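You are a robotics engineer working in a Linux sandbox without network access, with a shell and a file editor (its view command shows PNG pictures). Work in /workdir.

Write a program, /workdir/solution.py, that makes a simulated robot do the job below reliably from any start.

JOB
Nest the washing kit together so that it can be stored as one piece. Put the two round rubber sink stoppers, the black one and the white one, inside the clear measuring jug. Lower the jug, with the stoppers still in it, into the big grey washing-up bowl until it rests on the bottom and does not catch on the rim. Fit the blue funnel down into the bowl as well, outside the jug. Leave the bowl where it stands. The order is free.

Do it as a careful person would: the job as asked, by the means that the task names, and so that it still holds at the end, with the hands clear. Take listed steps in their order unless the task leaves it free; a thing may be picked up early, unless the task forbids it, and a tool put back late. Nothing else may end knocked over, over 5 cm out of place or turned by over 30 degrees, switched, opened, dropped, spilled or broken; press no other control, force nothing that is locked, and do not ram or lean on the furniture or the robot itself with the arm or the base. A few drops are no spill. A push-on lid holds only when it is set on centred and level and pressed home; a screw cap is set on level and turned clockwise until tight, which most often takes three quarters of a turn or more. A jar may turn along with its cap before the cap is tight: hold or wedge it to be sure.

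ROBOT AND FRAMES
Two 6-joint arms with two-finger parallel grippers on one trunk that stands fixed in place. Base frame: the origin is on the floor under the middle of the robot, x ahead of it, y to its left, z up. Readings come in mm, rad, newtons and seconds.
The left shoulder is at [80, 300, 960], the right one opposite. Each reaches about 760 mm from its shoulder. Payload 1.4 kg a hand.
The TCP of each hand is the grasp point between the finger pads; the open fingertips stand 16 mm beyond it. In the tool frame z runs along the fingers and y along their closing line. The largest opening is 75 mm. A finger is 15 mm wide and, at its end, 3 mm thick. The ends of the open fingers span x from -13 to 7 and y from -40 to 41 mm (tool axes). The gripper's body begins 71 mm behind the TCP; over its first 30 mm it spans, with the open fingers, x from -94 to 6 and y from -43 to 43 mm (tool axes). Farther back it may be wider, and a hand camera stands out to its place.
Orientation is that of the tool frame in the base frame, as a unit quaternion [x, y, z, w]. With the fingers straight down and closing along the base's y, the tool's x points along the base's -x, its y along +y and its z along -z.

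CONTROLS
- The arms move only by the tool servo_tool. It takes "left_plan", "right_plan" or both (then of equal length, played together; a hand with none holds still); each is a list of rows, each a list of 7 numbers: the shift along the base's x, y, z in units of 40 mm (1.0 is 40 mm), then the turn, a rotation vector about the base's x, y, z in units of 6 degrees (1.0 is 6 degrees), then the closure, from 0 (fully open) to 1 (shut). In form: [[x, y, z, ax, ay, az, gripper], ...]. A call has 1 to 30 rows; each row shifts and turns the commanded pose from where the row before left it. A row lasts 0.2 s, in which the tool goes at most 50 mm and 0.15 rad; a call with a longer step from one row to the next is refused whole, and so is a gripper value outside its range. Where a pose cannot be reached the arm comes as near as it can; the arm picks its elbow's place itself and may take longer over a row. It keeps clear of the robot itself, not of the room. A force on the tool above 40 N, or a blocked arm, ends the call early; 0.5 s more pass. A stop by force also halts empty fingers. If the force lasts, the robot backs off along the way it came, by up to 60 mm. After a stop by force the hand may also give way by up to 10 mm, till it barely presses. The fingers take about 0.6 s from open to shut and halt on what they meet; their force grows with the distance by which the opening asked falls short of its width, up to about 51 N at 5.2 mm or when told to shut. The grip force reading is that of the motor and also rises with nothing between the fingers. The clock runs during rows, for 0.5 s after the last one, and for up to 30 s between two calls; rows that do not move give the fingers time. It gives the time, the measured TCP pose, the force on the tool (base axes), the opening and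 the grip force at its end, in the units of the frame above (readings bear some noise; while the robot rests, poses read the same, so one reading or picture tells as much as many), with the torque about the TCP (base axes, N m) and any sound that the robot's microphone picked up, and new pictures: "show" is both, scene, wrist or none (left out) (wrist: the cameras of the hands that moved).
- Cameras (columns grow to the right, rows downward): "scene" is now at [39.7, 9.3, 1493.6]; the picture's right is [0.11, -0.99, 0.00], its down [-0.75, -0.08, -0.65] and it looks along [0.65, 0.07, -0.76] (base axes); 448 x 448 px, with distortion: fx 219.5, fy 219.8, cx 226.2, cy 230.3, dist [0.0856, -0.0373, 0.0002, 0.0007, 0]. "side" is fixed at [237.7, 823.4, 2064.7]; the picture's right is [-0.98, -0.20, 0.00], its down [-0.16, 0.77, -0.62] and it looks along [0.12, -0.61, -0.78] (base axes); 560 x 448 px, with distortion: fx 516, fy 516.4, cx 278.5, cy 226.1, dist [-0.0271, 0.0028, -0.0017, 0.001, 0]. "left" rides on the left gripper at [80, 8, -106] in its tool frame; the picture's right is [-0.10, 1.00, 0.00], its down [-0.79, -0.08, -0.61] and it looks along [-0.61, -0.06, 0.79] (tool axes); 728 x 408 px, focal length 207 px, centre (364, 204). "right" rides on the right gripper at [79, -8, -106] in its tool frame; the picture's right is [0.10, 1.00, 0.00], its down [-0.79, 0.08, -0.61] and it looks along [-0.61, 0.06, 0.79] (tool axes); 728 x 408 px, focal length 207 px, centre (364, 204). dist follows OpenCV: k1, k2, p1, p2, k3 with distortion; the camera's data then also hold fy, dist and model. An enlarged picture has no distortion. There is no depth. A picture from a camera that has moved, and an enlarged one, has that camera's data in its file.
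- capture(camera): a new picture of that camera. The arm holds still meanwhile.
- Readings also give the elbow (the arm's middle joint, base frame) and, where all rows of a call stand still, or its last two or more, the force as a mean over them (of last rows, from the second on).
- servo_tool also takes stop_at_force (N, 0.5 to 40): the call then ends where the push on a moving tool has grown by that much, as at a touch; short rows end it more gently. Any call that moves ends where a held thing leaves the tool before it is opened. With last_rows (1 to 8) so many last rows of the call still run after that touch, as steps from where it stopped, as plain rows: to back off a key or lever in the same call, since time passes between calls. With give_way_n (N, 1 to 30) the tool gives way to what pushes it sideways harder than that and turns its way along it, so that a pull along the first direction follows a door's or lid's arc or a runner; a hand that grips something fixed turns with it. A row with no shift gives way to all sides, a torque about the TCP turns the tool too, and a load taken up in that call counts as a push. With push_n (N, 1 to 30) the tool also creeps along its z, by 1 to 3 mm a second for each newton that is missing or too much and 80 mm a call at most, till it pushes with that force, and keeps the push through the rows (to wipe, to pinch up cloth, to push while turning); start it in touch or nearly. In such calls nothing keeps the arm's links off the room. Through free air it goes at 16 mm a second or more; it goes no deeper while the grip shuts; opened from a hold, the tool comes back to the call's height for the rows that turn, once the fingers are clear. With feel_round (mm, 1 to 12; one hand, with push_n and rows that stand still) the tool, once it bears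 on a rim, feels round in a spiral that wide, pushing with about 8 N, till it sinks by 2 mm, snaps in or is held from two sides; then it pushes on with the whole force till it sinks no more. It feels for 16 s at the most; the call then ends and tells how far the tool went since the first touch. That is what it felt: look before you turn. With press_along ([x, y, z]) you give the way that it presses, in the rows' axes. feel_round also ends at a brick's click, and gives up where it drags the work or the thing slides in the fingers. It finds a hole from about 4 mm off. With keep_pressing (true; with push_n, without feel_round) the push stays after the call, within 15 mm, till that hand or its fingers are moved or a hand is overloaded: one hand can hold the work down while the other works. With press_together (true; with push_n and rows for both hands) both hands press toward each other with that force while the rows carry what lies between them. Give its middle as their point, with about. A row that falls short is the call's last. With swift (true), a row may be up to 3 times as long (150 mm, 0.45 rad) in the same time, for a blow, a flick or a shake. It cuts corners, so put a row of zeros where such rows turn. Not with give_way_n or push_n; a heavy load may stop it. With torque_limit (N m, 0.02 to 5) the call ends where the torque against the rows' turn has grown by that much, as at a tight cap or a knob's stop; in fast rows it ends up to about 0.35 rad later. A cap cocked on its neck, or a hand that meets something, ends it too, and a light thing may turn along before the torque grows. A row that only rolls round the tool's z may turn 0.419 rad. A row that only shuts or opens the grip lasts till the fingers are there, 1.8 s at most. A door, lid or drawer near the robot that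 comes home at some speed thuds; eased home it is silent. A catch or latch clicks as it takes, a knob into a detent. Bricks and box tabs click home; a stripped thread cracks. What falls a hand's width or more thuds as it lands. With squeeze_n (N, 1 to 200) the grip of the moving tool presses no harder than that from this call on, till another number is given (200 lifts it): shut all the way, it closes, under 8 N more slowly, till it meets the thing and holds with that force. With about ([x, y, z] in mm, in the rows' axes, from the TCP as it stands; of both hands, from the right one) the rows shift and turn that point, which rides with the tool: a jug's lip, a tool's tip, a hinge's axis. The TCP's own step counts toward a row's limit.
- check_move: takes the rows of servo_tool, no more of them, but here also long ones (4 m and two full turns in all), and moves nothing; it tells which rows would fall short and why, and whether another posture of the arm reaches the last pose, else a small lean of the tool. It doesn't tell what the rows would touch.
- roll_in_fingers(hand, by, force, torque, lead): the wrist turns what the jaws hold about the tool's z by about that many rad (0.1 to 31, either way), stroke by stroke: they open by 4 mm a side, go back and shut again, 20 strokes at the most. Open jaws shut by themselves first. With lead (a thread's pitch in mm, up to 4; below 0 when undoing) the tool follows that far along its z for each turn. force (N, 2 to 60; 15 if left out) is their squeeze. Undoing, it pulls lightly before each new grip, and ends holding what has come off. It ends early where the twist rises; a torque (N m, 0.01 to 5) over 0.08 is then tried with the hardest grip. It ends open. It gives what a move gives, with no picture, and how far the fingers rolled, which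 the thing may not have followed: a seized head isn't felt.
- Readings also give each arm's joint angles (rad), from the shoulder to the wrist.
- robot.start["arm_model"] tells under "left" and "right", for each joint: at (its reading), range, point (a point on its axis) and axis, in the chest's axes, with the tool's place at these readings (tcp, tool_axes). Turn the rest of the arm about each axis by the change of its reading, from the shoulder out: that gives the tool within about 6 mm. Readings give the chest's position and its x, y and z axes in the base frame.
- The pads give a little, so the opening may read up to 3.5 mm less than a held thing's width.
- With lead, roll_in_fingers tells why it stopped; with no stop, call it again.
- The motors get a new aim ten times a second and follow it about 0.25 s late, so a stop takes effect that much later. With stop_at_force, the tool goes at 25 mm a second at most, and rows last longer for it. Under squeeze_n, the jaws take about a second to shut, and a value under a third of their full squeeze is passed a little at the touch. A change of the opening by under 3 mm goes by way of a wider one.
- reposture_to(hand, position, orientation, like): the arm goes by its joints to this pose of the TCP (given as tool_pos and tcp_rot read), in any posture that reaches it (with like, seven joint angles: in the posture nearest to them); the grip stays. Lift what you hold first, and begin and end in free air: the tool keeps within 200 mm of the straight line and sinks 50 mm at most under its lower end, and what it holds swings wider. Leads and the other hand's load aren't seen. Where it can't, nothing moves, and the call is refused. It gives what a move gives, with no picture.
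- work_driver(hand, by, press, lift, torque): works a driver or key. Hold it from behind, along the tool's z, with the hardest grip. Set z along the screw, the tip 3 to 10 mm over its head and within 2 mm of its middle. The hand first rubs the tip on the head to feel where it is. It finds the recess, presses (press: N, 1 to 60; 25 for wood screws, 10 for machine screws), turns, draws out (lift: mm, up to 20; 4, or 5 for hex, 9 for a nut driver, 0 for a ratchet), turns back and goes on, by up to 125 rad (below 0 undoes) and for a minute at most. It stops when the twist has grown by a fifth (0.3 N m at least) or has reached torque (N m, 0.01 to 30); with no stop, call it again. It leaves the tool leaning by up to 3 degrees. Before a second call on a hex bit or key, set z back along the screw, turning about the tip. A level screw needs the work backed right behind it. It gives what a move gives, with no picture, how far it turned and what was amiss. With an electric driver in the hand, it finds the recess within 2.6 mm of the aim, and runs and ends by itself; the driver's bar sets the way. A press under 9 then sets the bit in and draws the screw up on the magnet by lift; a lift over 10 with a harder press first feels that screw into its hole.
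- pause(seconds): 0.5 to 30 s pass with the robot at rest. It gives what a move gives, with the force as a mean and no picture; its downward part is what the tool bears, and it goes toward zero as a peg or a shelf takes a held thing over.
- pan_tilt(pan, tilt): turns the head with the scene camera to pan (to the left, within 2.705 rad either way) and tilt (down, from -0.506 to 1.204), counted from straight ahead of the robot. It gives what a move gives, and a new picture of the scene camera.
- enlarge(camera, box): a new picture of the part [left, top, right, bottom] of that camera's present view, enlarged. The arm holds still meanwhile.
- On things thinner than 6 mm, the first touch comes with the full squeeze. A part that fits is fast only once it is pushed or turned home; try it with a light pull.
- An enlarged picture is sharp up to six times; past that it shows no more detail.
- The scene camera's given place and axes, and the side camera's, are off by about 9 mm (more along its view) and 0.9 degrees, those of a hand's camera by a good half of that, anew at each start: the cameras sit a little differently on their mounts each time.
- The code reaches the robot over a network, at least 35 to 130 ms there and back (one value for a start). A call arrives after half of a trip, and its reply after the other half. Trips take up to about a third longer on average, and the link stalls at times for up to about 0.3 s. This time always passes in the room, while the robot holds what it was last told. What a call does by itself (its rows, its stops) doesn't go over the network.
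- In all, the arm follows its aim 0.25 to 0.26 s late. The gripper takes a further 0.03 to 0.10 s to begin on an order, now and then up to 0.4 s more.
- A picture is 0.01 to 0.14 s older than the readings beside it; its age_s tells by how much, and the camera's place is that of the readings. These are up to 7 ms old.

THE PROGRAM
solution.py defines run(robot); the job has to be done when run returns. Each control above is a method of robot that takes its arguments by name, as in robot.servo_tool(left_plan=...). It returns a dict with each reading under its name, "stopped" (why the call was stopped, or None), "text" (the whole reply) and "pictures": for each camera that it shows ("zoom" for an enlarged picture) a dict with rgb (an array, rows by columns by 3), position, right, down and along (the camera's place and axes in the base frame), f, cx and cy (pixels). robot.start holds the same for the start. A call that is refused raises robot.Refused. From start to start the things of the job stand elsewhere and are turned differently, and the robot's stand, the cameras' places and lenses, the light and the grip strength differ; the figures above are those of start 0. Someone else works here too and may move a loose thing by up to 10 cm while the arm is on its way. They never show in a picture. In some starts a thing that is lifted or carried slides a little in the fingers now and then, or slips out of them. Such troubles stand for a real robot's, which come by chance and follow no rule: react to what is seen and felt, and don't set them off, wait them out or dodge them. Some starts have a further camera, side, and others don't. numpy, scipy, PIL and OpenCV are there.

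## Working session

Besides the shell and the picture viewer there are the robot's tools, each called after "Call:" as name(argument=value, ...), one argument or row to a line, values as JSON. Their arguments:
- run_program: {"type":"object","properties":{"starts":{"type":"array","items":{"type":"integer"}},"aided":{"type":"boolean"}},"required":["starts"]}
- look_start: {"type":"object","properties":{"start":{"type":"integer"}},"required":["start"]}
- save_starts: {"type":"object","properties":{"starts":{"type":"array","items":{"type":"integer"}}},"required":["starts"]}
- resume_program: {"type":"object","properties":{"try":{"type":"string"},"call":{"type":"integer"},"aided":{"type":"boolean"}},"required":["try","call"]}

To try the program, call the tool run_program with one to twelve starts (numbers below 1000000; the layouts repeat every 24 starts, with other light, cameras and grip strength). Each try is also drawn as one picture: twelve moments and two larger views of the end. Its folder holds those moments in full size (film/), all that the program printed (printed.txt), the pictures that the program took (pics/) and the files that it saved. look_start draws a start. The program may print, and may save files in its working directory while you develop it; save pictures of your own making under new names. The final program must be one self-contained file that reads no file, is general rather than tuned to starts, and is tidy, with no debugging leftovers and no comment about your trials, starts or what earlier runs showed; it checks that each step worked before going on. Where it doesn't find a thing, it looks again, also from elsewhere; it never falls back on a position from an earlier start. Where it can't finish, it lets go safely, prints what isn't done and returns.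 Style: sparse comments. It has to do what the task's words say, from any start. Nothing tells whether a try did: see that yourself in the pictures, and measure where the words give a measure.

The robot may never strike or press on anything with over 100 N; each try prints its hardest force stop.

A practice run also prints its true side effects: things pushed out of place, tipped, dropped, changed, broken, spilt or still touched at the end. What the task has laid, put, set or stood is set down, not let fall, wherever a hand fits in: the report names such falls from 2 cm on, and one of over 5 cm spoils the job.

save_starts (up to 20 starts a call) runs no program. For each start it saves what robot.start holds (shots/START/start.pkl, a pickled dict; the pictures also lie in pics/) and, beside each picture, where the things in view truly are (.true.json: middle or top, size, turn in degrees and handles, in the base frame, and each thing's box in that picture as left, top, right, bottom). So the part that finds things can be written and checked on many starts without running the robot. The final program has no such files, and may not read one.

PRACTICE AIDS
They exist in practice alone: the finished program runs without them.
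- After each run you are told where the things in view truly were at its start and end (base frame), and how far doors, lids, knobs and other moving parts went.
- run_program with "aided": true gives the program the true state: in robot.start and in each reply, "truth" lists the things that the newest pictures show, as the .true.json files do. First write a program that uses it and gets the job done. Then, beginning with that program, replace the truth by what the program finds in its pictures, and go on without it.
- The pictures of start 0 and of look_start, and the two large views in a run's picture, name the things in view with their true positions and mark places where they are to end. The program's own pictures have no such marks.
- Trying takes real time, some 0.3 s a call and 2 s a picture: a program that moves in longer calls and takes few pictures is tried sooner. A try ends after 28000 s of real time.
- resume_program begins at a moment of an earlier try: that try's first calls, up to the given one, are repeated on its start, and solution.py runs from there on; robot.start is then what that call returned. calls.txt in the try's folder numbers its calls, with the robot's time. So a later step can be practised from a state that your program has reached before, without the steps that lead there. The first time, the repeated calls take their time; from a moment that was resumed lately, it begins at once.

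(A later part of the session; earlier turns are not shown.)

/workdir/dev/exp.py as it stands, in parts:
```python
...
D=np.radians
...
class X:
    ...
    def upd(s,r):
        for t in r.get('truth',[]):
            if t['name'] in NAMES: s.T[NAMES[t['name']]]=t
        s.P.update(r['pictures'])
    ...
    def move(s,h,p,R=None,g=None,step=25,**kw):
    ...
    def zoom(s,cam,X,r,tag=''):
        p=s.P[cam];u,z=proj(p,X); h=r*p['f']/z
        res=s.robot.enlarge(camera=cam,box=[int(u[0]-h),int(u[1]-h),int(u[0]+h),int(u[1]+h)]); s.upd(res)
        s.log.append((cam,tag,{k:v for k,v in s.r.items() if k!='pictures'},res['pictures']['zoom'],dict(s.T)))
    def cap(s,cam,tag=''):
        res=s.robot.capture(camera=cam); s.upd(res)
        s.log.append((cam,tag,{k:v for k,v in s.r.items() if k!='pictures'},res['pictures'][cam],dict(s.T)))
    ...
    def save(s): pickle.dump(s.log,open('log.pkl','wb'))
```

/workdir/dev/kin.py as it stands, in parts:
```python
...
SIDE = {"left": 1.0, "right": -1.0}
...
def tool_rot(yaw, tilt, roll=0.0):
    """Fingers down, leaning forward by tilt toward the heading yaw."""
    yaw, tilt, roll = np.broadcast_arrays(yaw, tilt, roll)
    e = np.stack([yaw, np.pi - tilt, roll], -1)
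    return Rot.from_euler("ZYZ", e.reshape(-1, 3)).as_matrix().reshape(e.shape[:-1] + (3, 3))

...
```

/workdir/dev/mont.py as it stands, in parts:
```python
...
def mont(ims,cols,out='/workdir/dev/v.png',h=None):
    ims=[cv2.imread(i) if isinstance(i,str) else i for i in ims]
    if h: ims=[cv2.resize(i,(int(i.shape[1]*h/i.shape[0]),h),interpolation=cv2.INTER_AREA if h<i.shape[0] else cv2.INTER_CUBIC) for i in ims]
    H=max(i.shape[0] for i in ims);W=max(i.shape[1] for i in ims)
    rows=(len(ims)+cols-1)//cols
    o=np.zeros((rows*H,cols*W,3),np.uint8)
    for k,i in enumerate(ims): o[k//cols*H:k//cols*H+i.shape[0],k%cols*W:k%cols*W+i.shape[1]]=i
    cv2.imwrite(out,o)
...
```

View /workdir/dev/v.png

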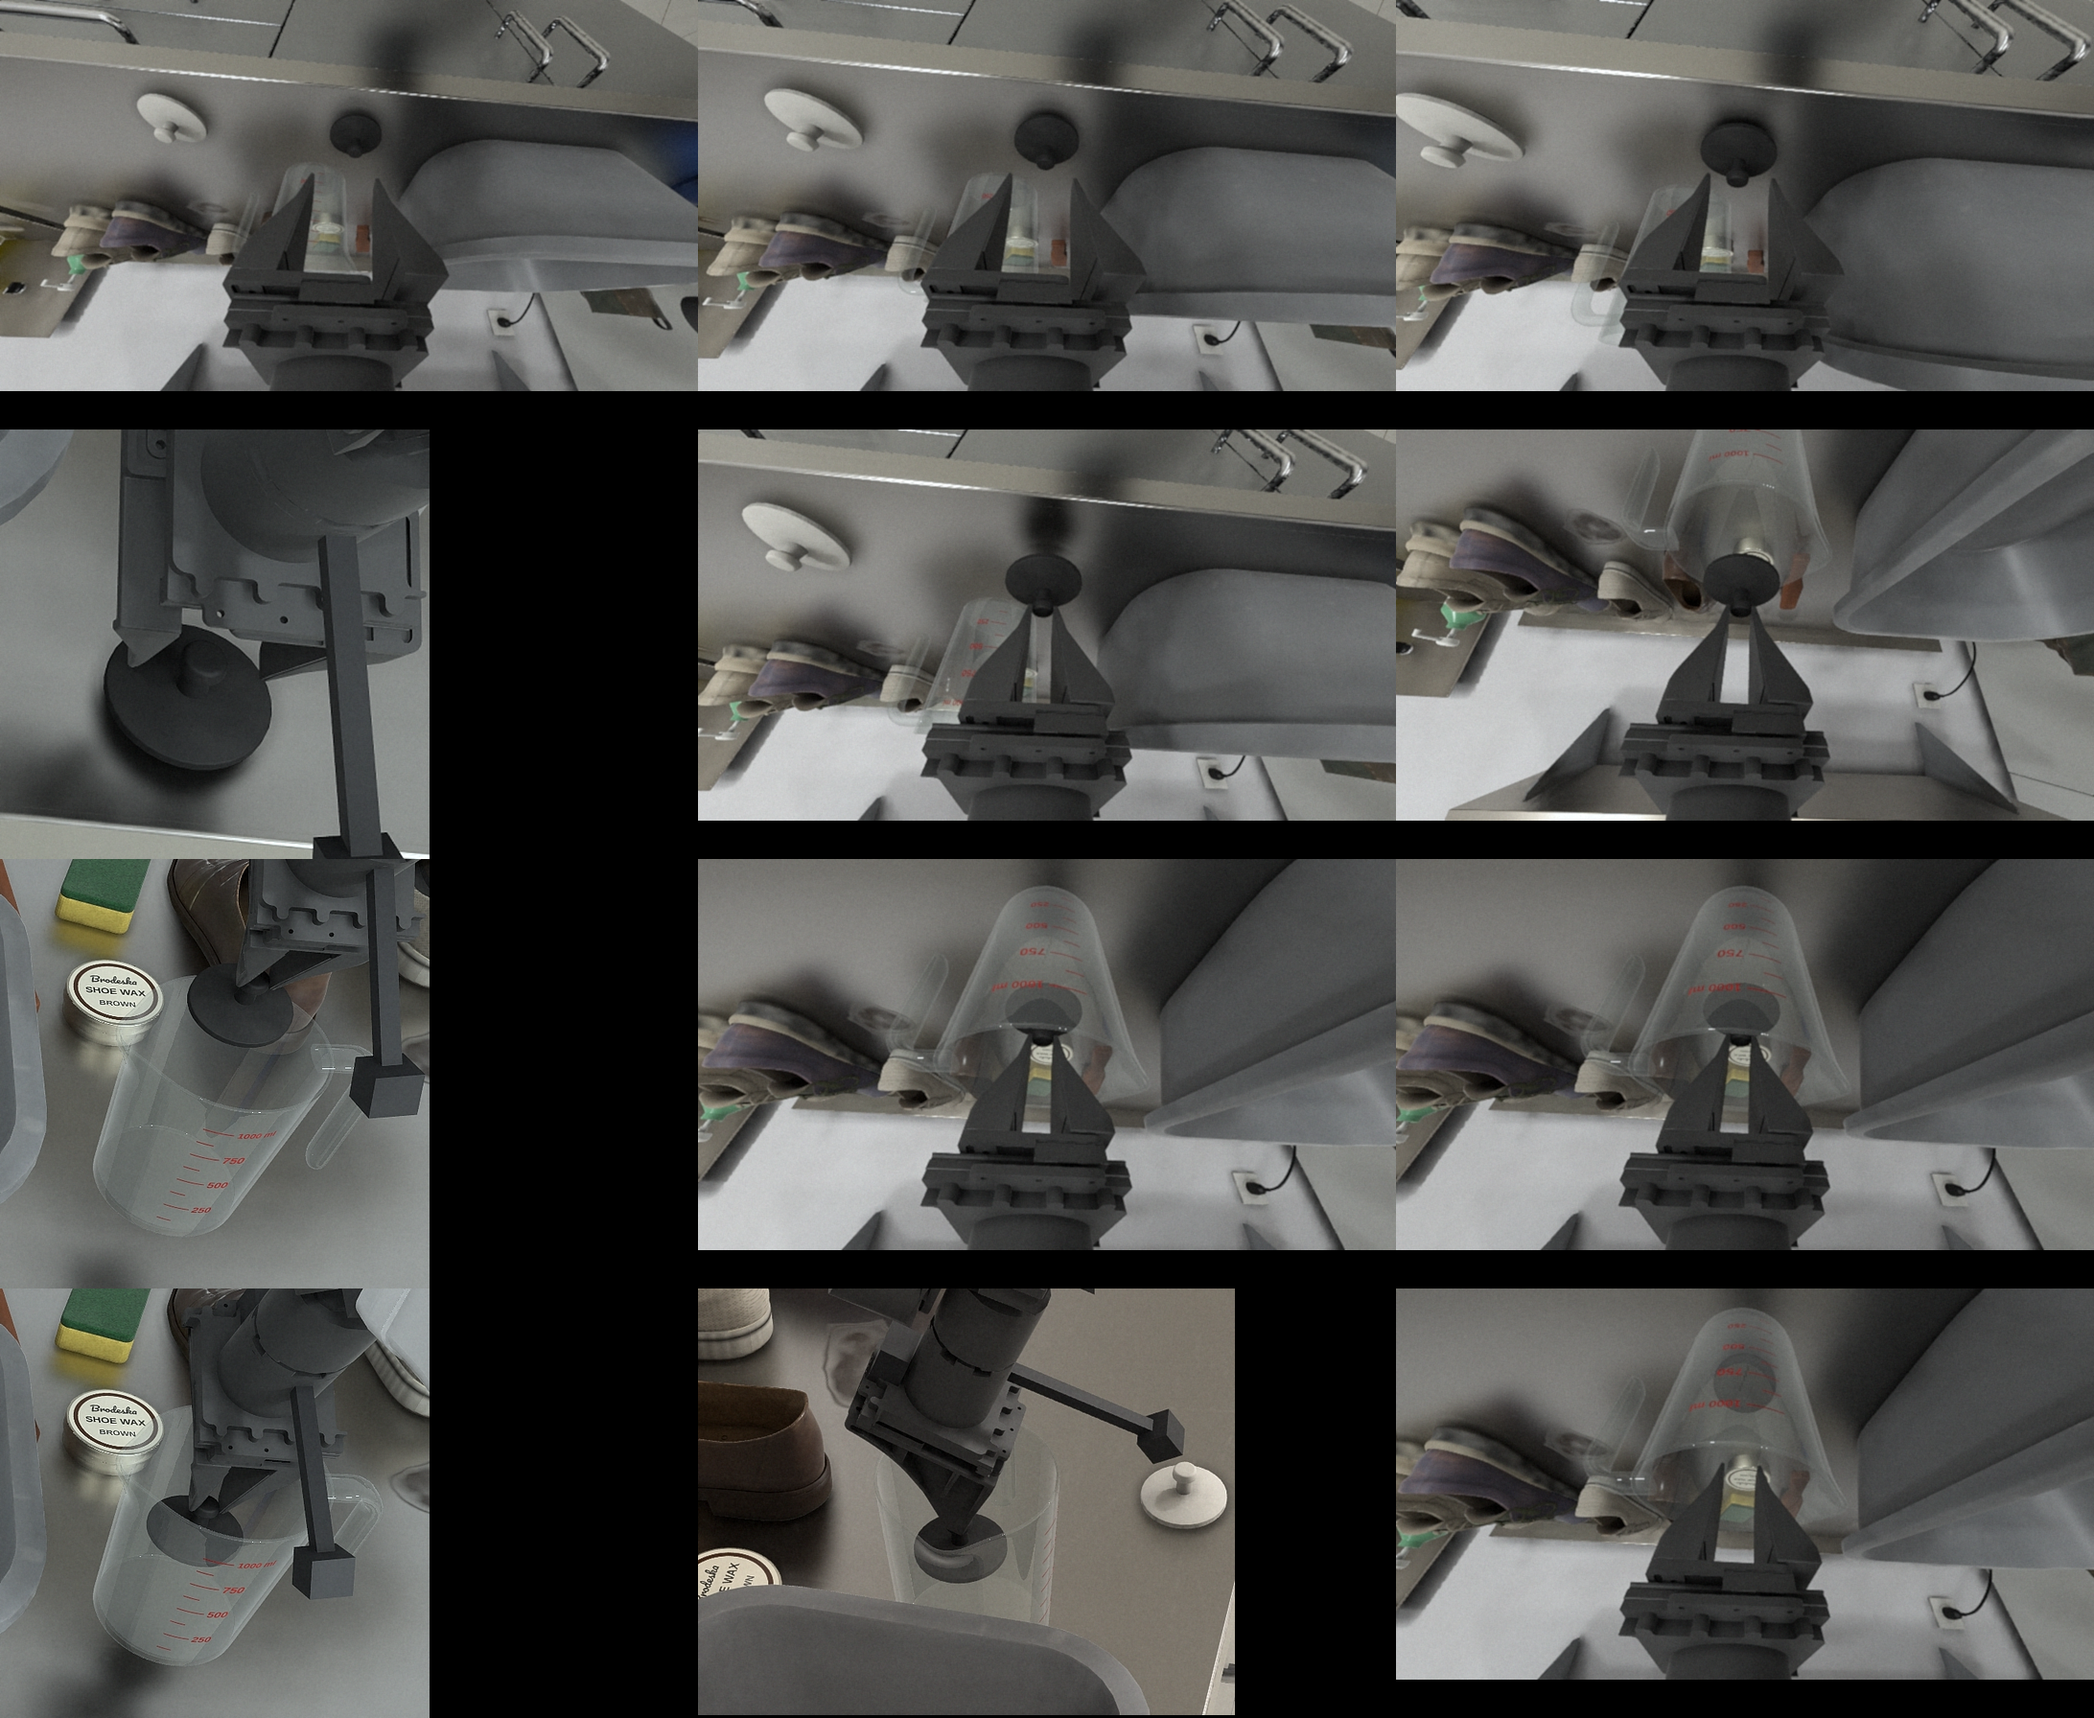

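```bash
cd /workdir/dev; python3 -c "
from kin import *; from mont import mont
log=pickle.load(open('../runs/004_start0/log.pkl','rb'))
mont([l[3]['rgb'][:,:,::-1] for l in log[0:3]],3,h=300)
def grid(f,k=2):
    im=cv2.imread(f).astype(np.float32); lo,hi=np.percentile(im,[3,97]); im=np.clip((im-lo)/(hi-lo)*255,0,255).astype(np.uint8)
    im=cv2.resize(im,None,fx=k,fy=k,interpolation=cv2.INTER_CUBIC); return im
mont([grid('../runs/002_start0/pics/003_zoom.png'),grid('../runs/002_start0/pics/011_zoom.png')],2,'v2.png')
"
```

```text
(no output)
```

View /workdir/dev/v.png

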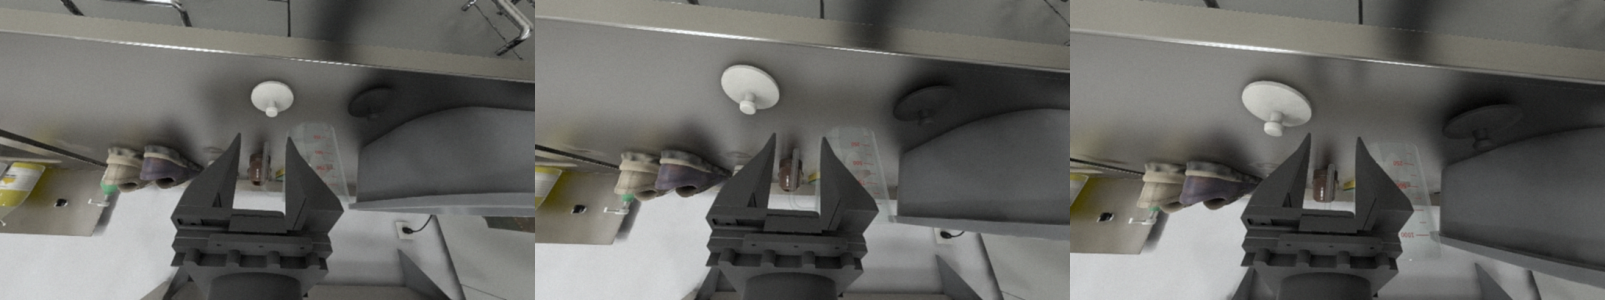

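View /workdir/dev/v2.png

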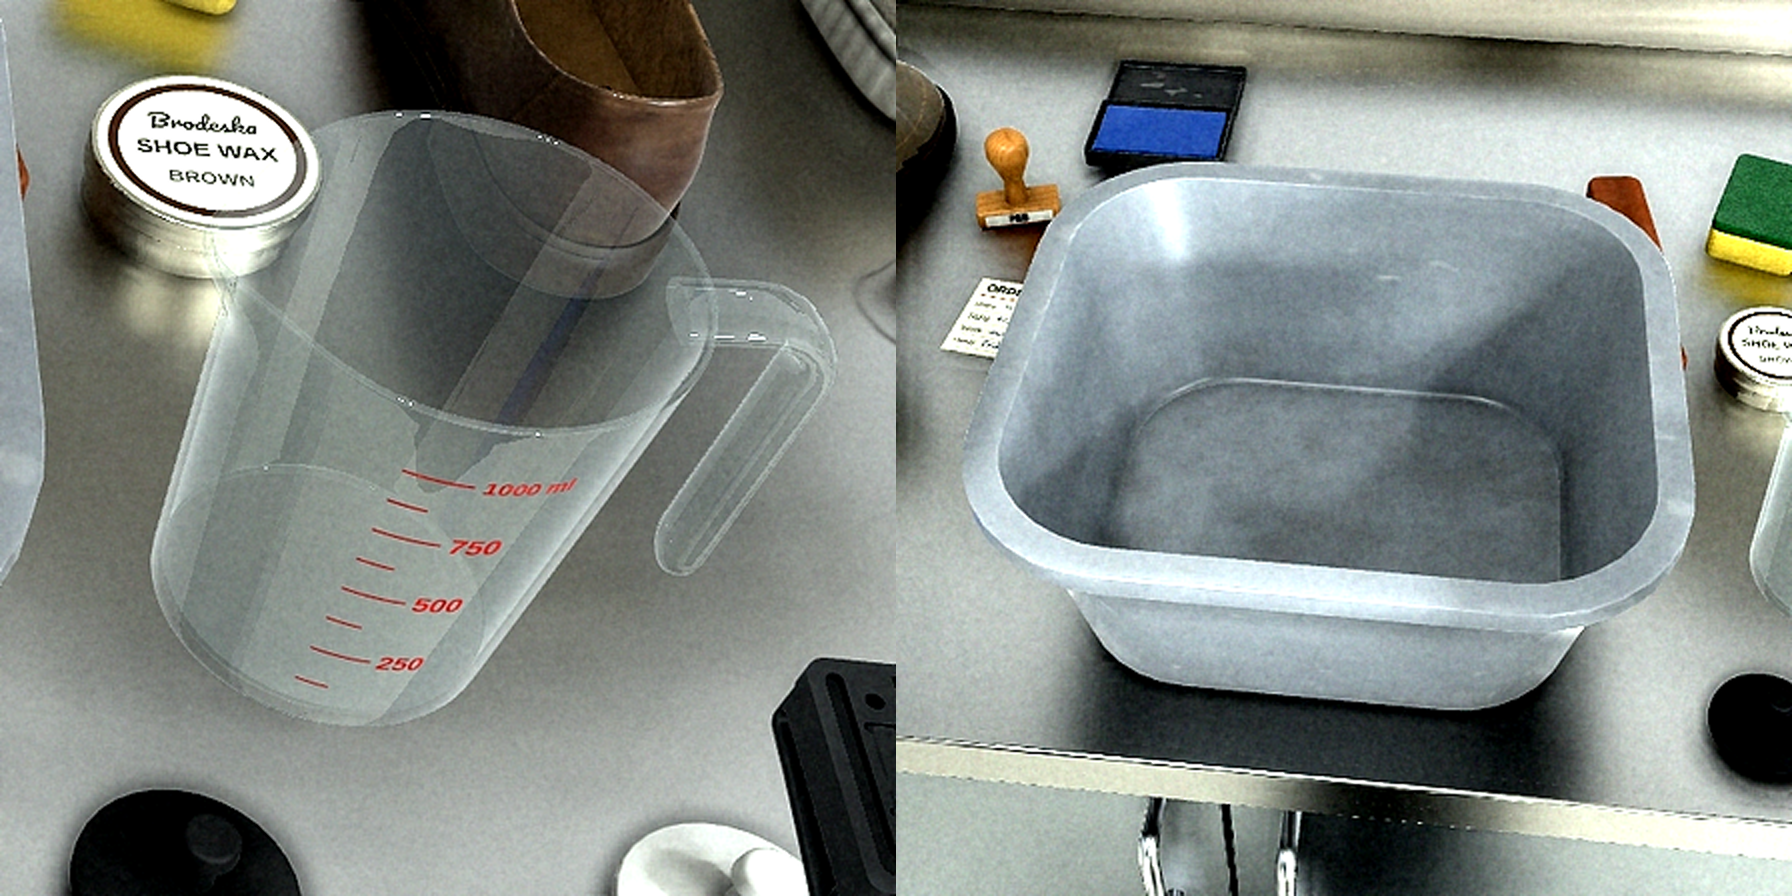

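```bash
cd /workdir; cat dev/kin.py dev/exp.py > solution.py; cat >> solution.py <<'E'
def run(robot):
    import io,contextlib
    with contextlib.redirect_stdout(io.StringIO()):
        x=X(robot)
        for h,s in SIDE.items():
            p,R=x.cmd[h]
            x.move(h,[min(p[0],340),p[1],985],R)
            x.move(h,[230,480*s,1050],tool_rot(s*D(46),D(35)))
        x.upd(robot.pan_tilt(pan=0,tilt=0.85)); x.cap('scene','full')
        for y in (-340,30,380): x.zoom('scene',[600,y,900],290,'over')
        for n,r in (('jug',140),('black',75),('white',75),('funnel',120),('bowl',270)): x.zoom('scene',x.T[n]['centre'],r,n)
        for h,n,back,z,tl in (('right','jug',170,1060,35),('right','white',50,960,30),('right','black',50,960,30),('left','funnel',70,1020,40)):
            c=x.T[n]['centre']; a=np.arctan2(c[1]-300*SIDE[h],c[0]-60)
            x.move(h,[c[0]-back*np.cos(a),c[1]-back*np.sin(a),z],tool_rot(a,D(tl)),0.3); x.cap(h,n)
            x.zoom(h,c,{'jug':130,'funnel':110}.get(n,70),n)
        x.save()
E
```

```text
(no output)
```

Call:
run_program(
  starts=[1,4,5,6,8,10,12,14,19],
  aided=true,
)

```text
start 1: the program ran to its end; ended at 22 s after 26 calls; force stops 0; side effects: none; picture: runs/005_start1/film.png
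truly, at the start (base frame, mm): black sink stopper middle [513.0, -196.0, 876.0], turned -143.0 degrees; measuring jug middle [668.0, -256.0, 930.0], turned -91.0 degrees; white sink stopper middle [573.0, -408.0, 876.0], turned 178.0 degrees; washing up bowl middle [650.0, 100.0, 933.0], turned -90.0 degrees; funnel middle [658.0, 371.0, 920.0], turned -86.0 degrees; top drawer middle [697.0, -507.0, 705.0], slid to 0.0 (shut 0.0, open 440.0); order card middle [810.0, 320.0, 858.0], turned -97.0 degrees; left cupboard door middle [529.0, 367.0, 475.0], turned to 0.0 degrees (shut 0.0, open 95.0); brown wax tin's lid middle [820.0, -180.0, 878.0], turned -90.0 degrees; brown wax tin middle [820.0, -180.0, 869.0], turned -90.0 degrees
truly, at the end (base frame, mm): black sink stopper middle [513.0, -196.0, 876.0], turned -143.0 degrees; measuring jug middle [668.0, -256.0, 930.0], turned -91.0 degrees; white sink stopper middle [573.0, -408.0, 876.0], turned 178.0 degrees; washing up bowl middle [650.0, 100.0, 933.0], turned -90.0 degrees; funnel middle [658.0, 371.0, 920.0], turned -86.0 degrees; order card middle [810.0, 320.0, 858.0], turned -97.0 degrees; left brown ankle boot middle [920.0, 500.0, 951.0], turned 0.0 degrees; brown wax tin's lid middle [820.0, -180.0, 878.0], turned -90.0 degrees; rubber stamp middle [930.0, 370.0, 897.0], turned -73.0 degrees; brown wax tin middle [820.0, -180.0, 869.0], turned -90.0 degrees
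truly, parts that move: top drawer slides from 0 (shut) to 440 (open) mm: 0 at the start, 0 to 0 on the way, 0 at the end; left cupboard door turns from 0 (shut) to 95 (open) degrees: 0 at the start, 0 to 0 on the way, 0 at the end

start 4: the program ran to its end; ended at 24 s after 26 calls; force stops 0; side effects: none; picture: runs/005_start4/film.png
truly, at the start (base frame, mm): black sink stopper middle [532.0, -202.0, 876.0], turned 147.0 degrees; measuring jug middle [665.0, -316.0, 930.0], turned -86.0 degrees; white sink stopper middle [535.0, -431.0, 876.0], turned 127.0 degrees; washing up bowl middle [656.0, 79.0, 933.0], turned 177.0 degrees; funnel middle [624.0, 391.0, 920.0], turned -133.0 degrees; order card middle [810.0, 270.0, 858.0], turned -97.0 degrees; brown wax tin's lid middle [820.0, -230.0, 878.0], turned -90.0 degrees; brown wax tin middle [820.0, -230.0, 869.0], turned -90.0 degrees; left cupboard door middle [529.0, 317.0, 475.0], turned to 0.0 degrees (shut 0.0, open 95.0); top drawer middle [697.0, -557.0, 705.0], slid to 0.0 (shut 0.0, open 440.0)
truly, at the end (base frame, mm): black sink stopper middle [532.0, -202.0, 876.0], turned 147.0 degrees; measuring jug middle [665.0, -316.0, 930.0], turned -86.0 degrees; white sink stopper middle [535.0, -431.0, 876.0], turned 127.0 degrees; washing up bowl middle [656.0, 79.0, 933.0], turned 177.0 degrees; funnel middle [624.0, 391.0, 920.0], turned -133.0 degrees; order card middle [810.0, 270.0, 858.0], turned -97.0 degrees; brown wax tin's lid middle [820.0, -230.0, 878.0], turned -90.0 degrees; brown wax tin middle [820.0, -230.0, 869.0], turned -90.0 degrees; left brown ankle boot middle [920.0, 450.0, 951.0], turned 0.0 degrees; rubber stamp middle [930.0, 320.0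, 897.0], turned -73.0 degrees; polishing brush middle [880.0, -138.0, 877.0], turned 8.0 degrees
truly, parts that move: left cupboard door turns from 0 (shut) to 95 (open) degrees: 0 at the start, 0 to 0 on the way, 0 at the end; top drawer slides from 0 (shut) to 440 (open) mm: 0 at the start, 0 to 0 on the way, 0 at the end

start 5: the program ran to its end; ended at 22 s after 26 calls; force stops 0; side effects: none; picture: runs/005_start5/film.png
truly, at the start (base frame, mm): black sink stopper middle [579.0, -215.0, 876.0], turned 6.0 degrees; measuring jug middle [727.0, -262.0, 930.0], turned 112.0 degrees; white sink stopper middle [560.0, -314.0, 876.0], turned -27.0 degrees; washing up bowl middle [700.0, 50.0, 933.0], turned -90.0 degrees; funnel middle [620.0, 408.0, 920.0], turned 137.0 degrees; left cupboard door middle [579.0, 317.0, 475.0], turned to 0.0 degrees (shut 0.0, open 95.0)
truly, at the end (base frame, mm): black sink stopper middle [579.0, -215.0, 876.0], turned 6.0 degrees; measuring jug middle [727.0, -262.0, 930.0], turned 112.0 degrees; white sink stopper middle [582.0, -384.0, 876.0], turned -30.0 degrees; washing up bowl middle [700.0, 50.0, 933.0], turned -90.0 degrees; funnel middle [620.0, 408.0, 920.0], turned 137.0 degrees; brown wax tin's lid middle [870.0, -230.0, 878.0], turned -90.0 degrees; brown wax tin middle [870.0, -230.0, 869.0], turned -90.0 degrees; order card middle [860.0, 270.0, 858.0], turned -97.0 degrees; left brown ankle boot middle [970.0, 450.0, 951.0], turned 0.0 degrees; polishing brush middle [930.0, -138.0, 877.0], turned 8.0 degrees
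truly, parts that move: left cupboard door turns from 0 (shut) to 95 (open) degrees: 0 at the start, 0 to 0 on the way, 0 at the end; top drawer slides from 0 (shut) to 440 (open) mm: 0 at the start, 0 to 0 on the way, 0 at the end

start 6: the program ran to its end; ended at 22 s after 26 calls; force stops 0; side effects: none; picture: runs/005_start6/film.png
truly, at the start (base frame, mm): black sink stopper middle [479.0, -176.0, 876.0], turned -85.0 degrees; measuring jug middle [540.0, -304.0, 930.0], turned -2.0 degrees; white sink stopper middle [444.0, -429.0, 876.0], turned 179.0 degrees; washing up bowl middle [550.0, 50.0, 933.0], turned -90.0 degrees; funnel middle [487.0, 433.0, 920.0], turned -116.0 degrees; order card middle [710.0, 270.0, 858.0], turned -97.0 degrees; left cupboard door middle [429.0, 317.0, 475.0], turned to 0.0 degrees (shut 0.0, open 95.0); brown wax tin's lid middle [720.0, -230.0, 878.0], turned -90.0 degrees; brown wax tin middle [720.0, -230.0, 869.0], turned -90.0 degrees; top drawer middle [597.0, -557.0, 705.0], slid to 0.0 (shut 0.0, open 440.0); rubber stamp middle [830.0, 320.0, 897.0], turned -73.0 degrees; left brown ankle boot middle [820.0, 450.0, 951.0], turned 0.0 degrees
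truly, at the end (base frame, mm): black sink stopper middle [479.0, -176.0, 876.0], turned -85.0 degrees; measuring jug middle [540.0, -304.0, 930.0], turned -2.0 degrees; white sink stopper middle [444.0, -429.0, 876.0], turned 179.0 degrees; washing up bowl middle [550.0, 50.0, 933.0], turned -90.0 degrees; funnel middle [487.0, 433.0, 920.0], turned -116.0 degrees; brown wax tin's lid middle [720.0, -230.0, 878.0], turned -90.0 degrees; brown wax tin middle [720.0, -230.0, 869.0], turned -90.0 degrees; order card middle [710.0, 270.0, 858.0], turned -97.0 degrees; polishing brush middle [780.0, -138.0, 877.0], turned 8.0 degrees; left brown ankle boot middle [820.0, 450.0, 951.0], turned 0.0 degrees; left brown Gresparo loafer middle [830.0, -355.0, 900.0], turned 0.0 degrees
truly, parts that move: left cupboard door turns from 0 (shut) to 95 (open) degrees: 0 at the start, 0 to 0 on the way, 0 at the end; top drawer slides from 0 (shut) to 440 (open) mm: 0 at the start, 0 to 0 on the way, 0 at the end

start 8: the program ran to its end; ended at 23 s after 26 calls; force stops 0; side effects: none; picture: runs/005_start8/film.png
truly, at the start (base frame, mm): black sink stopper middle [586.0, -260.0, 876.0], turned 160.0 degrees; measuring jug middle [700.0, -315.0, 930.0], turned -90.0 degrees; white sink stopper middle [591.0, -462.0, 876.0], turned 85.0 degrees; washing up bowl middle [700.0, 0.0, 933.0], turned -90.0 degrees; funnel middle [707.0, 284.0, 920.0], turned -54.0 degrees
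truly, at the end (base frame, mm): black sink stopper middle [586.0, -260.0, 876.0], turned 160.0 degrees; measuring jug middle [700.0, -315.0, 930.0], turned -90.0 degrees; white sink stopper middle [591.0, -462.0, 876.0], turned 85.0 degrees; washing up bowl middle [700.0, 0.0, 933.0], turned -90.0 degrees; funnel middle [707.0, 284.0, 920.0], turned -54.0 degrees; order card middle [860.0, 220.0, 858.0], turned -97.0 degrees; brown wax tin's lid middle [870.0, -280.0, 878.0], turned -90.0 degrees; brown wax tin middle [870.0, -280.0, 869.0], turned -90.0 degrees; left brown ankle boot middle [970.0, 400.0, 951.0], turned 0.0 degrees; rubber stamp middle [980.0, 270.0, 897.0], turned -73.0 degrees; polishing brush middle [930.0, -188.0, 877.0], turned 8.0 degrees
truly, parts that move: top drawer slides from 0 (shut) to 440 (open) mm: 0 at the start, 0 to 0 on the way, 0 at the end

start 10: the program ran to its end; ended at 22 s after 26 calls; force stops 0; side effects: none; picture: runs/005_start10/film.png
truly, at the start (base frame, mm): black sink stopper middle [560.0, -220.0, 876.0], turned -148.0 degrees; measuring jug middle [674.0, -374.0, 930.0], turned 94.0 degrees; white sink stopper middle [511.0, -360.0, 876.0], turned 158.0 degrees; washing up bowl middle [650.0, 50.0, 933.0], turned -90.0 degrees; funnel middle [617.0, 375.0, 920.0], turned -139.0 degrees; order card middle [810.0, 270.0, 858.0], turned -97.0 degrees; brown wax tin's lid middle [820.0, -230.0, 878.0], turned -90.0 degrees; brown wax tin middle [820.0, -230.0, 869.0], turned -90.0 degrees; left cupboard door middle [529.0, 317.0, 475.0], turned to 0.0 degrees (shut 0.0, open 95.0); top drawer middle [697.0, -557.0, 705.0], slid to 0.0 (shut 0.0, open 440.0)
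truly, at the end (base frame, mm): black sink stopper middle [560.0, -220.0, 876.0], turned -148.0 degrees; measuring jug middle [674.0, -374.0, 930.0], turned 94.0 degrees; white sink stopper middle [511.0, -360.0, 876.0], turned 158.0 degrees; washing up bowl middle [650.0, 50.0, 933.0], turned -90.0 degrees; funnel middle [617.0, 375.0, 920.0], turned -139.0 degrees; brown wax tin's lid middle [820.0, -230.0, 878.0], turned -90.0 degrees; order card middle [810.0, 270.0, 858.0], turned -97.0 degrees; brown wax tin middle [820.0, -230.0, 869.0], turned -90.0 degrees; left brown ankle boot middle [920.0, 450.0, 951.0], turned 0.0 degrees; rubber stamp middle [930.0, 320.0, 897.0], turned -73.0 degrees; polishing brush middle [880.0, -138.0, 877.0], turned 8.0 degrees; left brown Gresparo loafer middle [930.0, -355.0, 900.0], turned 0.0 degrees
truly, parts that move: left cupboard door turns from 0 (shut) to 95 (open) degrees: 0 at the start, 0 to 0 on the way, 0 at the end; top drawer slides from 0 (shut) to 440 (open) mm: 0 at the start, 0 to 0 on the way, 0 at the end

start 12: the program ran to its end; ended at 22 s after 26 calls; force stops 0; side effects: basin was pushed out of place; picture: runs/005_start12/film.png
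truly, at the start (base frame, mm): black sink stopper middle [409.0, -111.0, 876.0], turned 173.0 degrees; measuring jug middle [564.0, -124.0, 930.0], turned -11.0 degrees; white sink stopper middle [477.0, -351.0, 876.0], turned 12.0 degrees; washing up bowl middle [550.0, 150.0, 933.0], turned -90.0 degrees; funnel middle [449.0, 448.0, 920.0], turned -86.0 degrees; top drawer middle [597.0, -457.0, 705.0], slid to 0.0 (shut 0.0, open 440.0); brown wax tin's lid middle [720.0, -130.0, 878.0], turned -90.0 degrees; brown wax tin middle [720.0, -130.0, 869.0], turned -90.0 degrees; order card middle [710.0, 370.0, 858.0], turned -97.0 degrees; left brown Gresparo loafer middle [830.0, -255.0, 900.0], turned 0.0 degrees; second drawer middle [597.0, -457.0, 534.0], slid to 0.0 (shut 0.0, open 440.0); left cupboard door middle [429.0, 417.0, 475.0], turned to 0.0 degrees (shut 0.0, open 95.0)
truly, at the end (base frame, mm): black sink stopper middle [409.0, -111.0, 876.0], turned 173.0 degrees; measuring jug middle [564.0, -124.0, 930.0], turned -11.0 degrees; white sink stopper middle [477.0, -351.0, 876.0], turned 12.0 degrees; washing up bowl middle [493.0, 218.0, 933.0], turned -99.0 degrees; funnel middle [505.0, 450.0, 921.0], turned -91.0 degrees; brown wax tin's lid middle [720.0, -130.0, 878.0], turned -90.0 degrees; brown wax tin middle [720.0, -130.0, 869.0], turned -90.0 degrees; order card middle [710.0, 370.0, 858.0], turned -97.0 degrees
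truly, parts that move: top drawer slides from 0 (shut) to 440 (open) mm: 0 at the start, 0 to 0 on the way, 0 at the end; second drawer slides from 0 (shut) to 440 (open) mm: 0 at the start, 0 to 0 on the way, 0 at the end; left cupboard door turns from 0 (shut) to 95 (open) degrees: 0 at the start, 0 to 0 on the way, 0 at the end

start 14: the program ran to its end; ended at 20 s after 26 calls; force stops 0; side effects: none; picture: runs/005_start14/film.png
truly, at the start (base frame, mm): black sink stopper middle [526.0, -254.0, 876.0], turned -13.0 degrees; measuring jug middle [663.0, -335.0, 930.0], turned 98.0 degrees; white sink stopper middle [520.0, -449.0, 876.0], turned -121.0 degrees; washing up bowl middle [650.0, 0.0, 933.0], turned -90.0 degrees; funnel middle [541.0, 309.0, 920.0], turned 20.0 degrees; order card middle [810.0, 220.0, 858.0], turned -97.0 degrees; brown wax tin's lid middle [820.0, -280.0, 878.0], turned -90.0 degrees; brown wax tin middle [820.0, -280.0, 869.0], turned -90.0 degrees; left cupboard door middle [529.0, 267.0, 475.0], turned to 0.0 degrees (shut 0.0, open 95.0)
truly, at the end (base frame, mm): black sink stopper middle [526.0, -254.0, 876.0], turned -13.0 degrees; measuring jug middle [663.0, -335.0, 930.0], turned 98.0 degrees; white sink stopper middle [520.0, -449.0, 876.0], turned -121.0 degrees; washing up bowl middle [650.0, 0.0, 933.0], turned -90.0 degrees; funnel middle [541.0, 309.0, 920.0], turned 20.0 degrees; brown wax tin's lid middle [820.0, -280.0, 878.0], turned -90.0 degrees; brown wax tin middle [820.0, -280.0, 869.0], turned -90.0 degrees; order card middle [810.0, 220.0, 858.0], turned -97.0 degrees; polishing brush middle [880.0, -188.0, 877.0], turned 8.0 degrees
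truly, parts that move: left cupboard door turns from 0 (shut) to 95 (open) degrees: 0 at the start, 0 to 0 on the way, 0 at the end; top drawer slides from 0 (shut) to 440 (open) mm: 0 at the start, 0 to 0 on the way, 0 at the end

start 19: the program ran to its end; ended at 21 s after 26 calls; force stops 0; side effects: none; picture: runs/005_start19/film.png
truly, at the start (base frame, mm): black sink stopper middle [534.0, -284.0, 876.0], turned 32.0 degrees; measuring jug middle [650.0, -315.0, 930.0], turned -90.0 degrees; white sink stopper middle [520.0, -435.0, 876.0], turned 159.0 degrees; washing up bowl middle [624.0, 27.0, 933.0], turned -1.0 degrees; funnel middle [552.0, 306.0, 920.0], turned -119.0 degrees; order card middle [810.0, 220.0, 858.0], turned -97.0 degrees; left cupboard door middle [529.0, 267.0, 475.0], turned to 0.0 degrees (shut 0.0, open 95.0)
truly, at the end (base frame, mm): black sink stopper middle [534.0, -284.0, 876.0], turned 32.0 degrees; measuring jug middle [650.0, -315.0, 930.0], turned -90.0 degrees; white sink stopper middle [520.0, -435.0, 876.0], turned 159.0 degrees; washing up bowl middle [624.0, 27.0, 933.0], turned -1.0 degrees; funnel middle [634.0, 274.0, 920.0], turned -120.0 degrees; brown wax tin's lid middle [820.0, -280.0, 878.0], turned -90.0 degrees; brown wax tin middle [820.0, -280.0, 869.0], turned -90.0 degrees; order card middle [810.0, 220.0, 858.0], turned -97.0 degrees; polishing brush middle [880.0, -188.0, 877.0], turned 8.0 degrees; left brown ankle boot middle [920.0, 400.0, 951.0], turned 0.0 degrees
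truly, parts that move: left cupboard door turns from 0 (shut) to 95 (open) degrees: 0 at the start, 0 to 0 on the way, 0 at the end; top drawer slides from 0 (shut) to 440 (open) mm: 0 at the start, 0 to 0 on the way, 0 at the end
```

```bash
cd /workdir/dev; python3 -c "
from kin import *; from mont import mont
ims=[]
for s in (1,5,6,10,14):
    log=pickle.load(open(f'../runs/005_start{s}/log.pkl','rb'))
    ims+=[log[i][3]['rgb'][:,:,::-1] for i in (1,3,4)]+[log[10][3]['rgb'][::-1,588:140:-1,::-1]]
mont(ims,4,h=400)"
```

```text
(no output)
```

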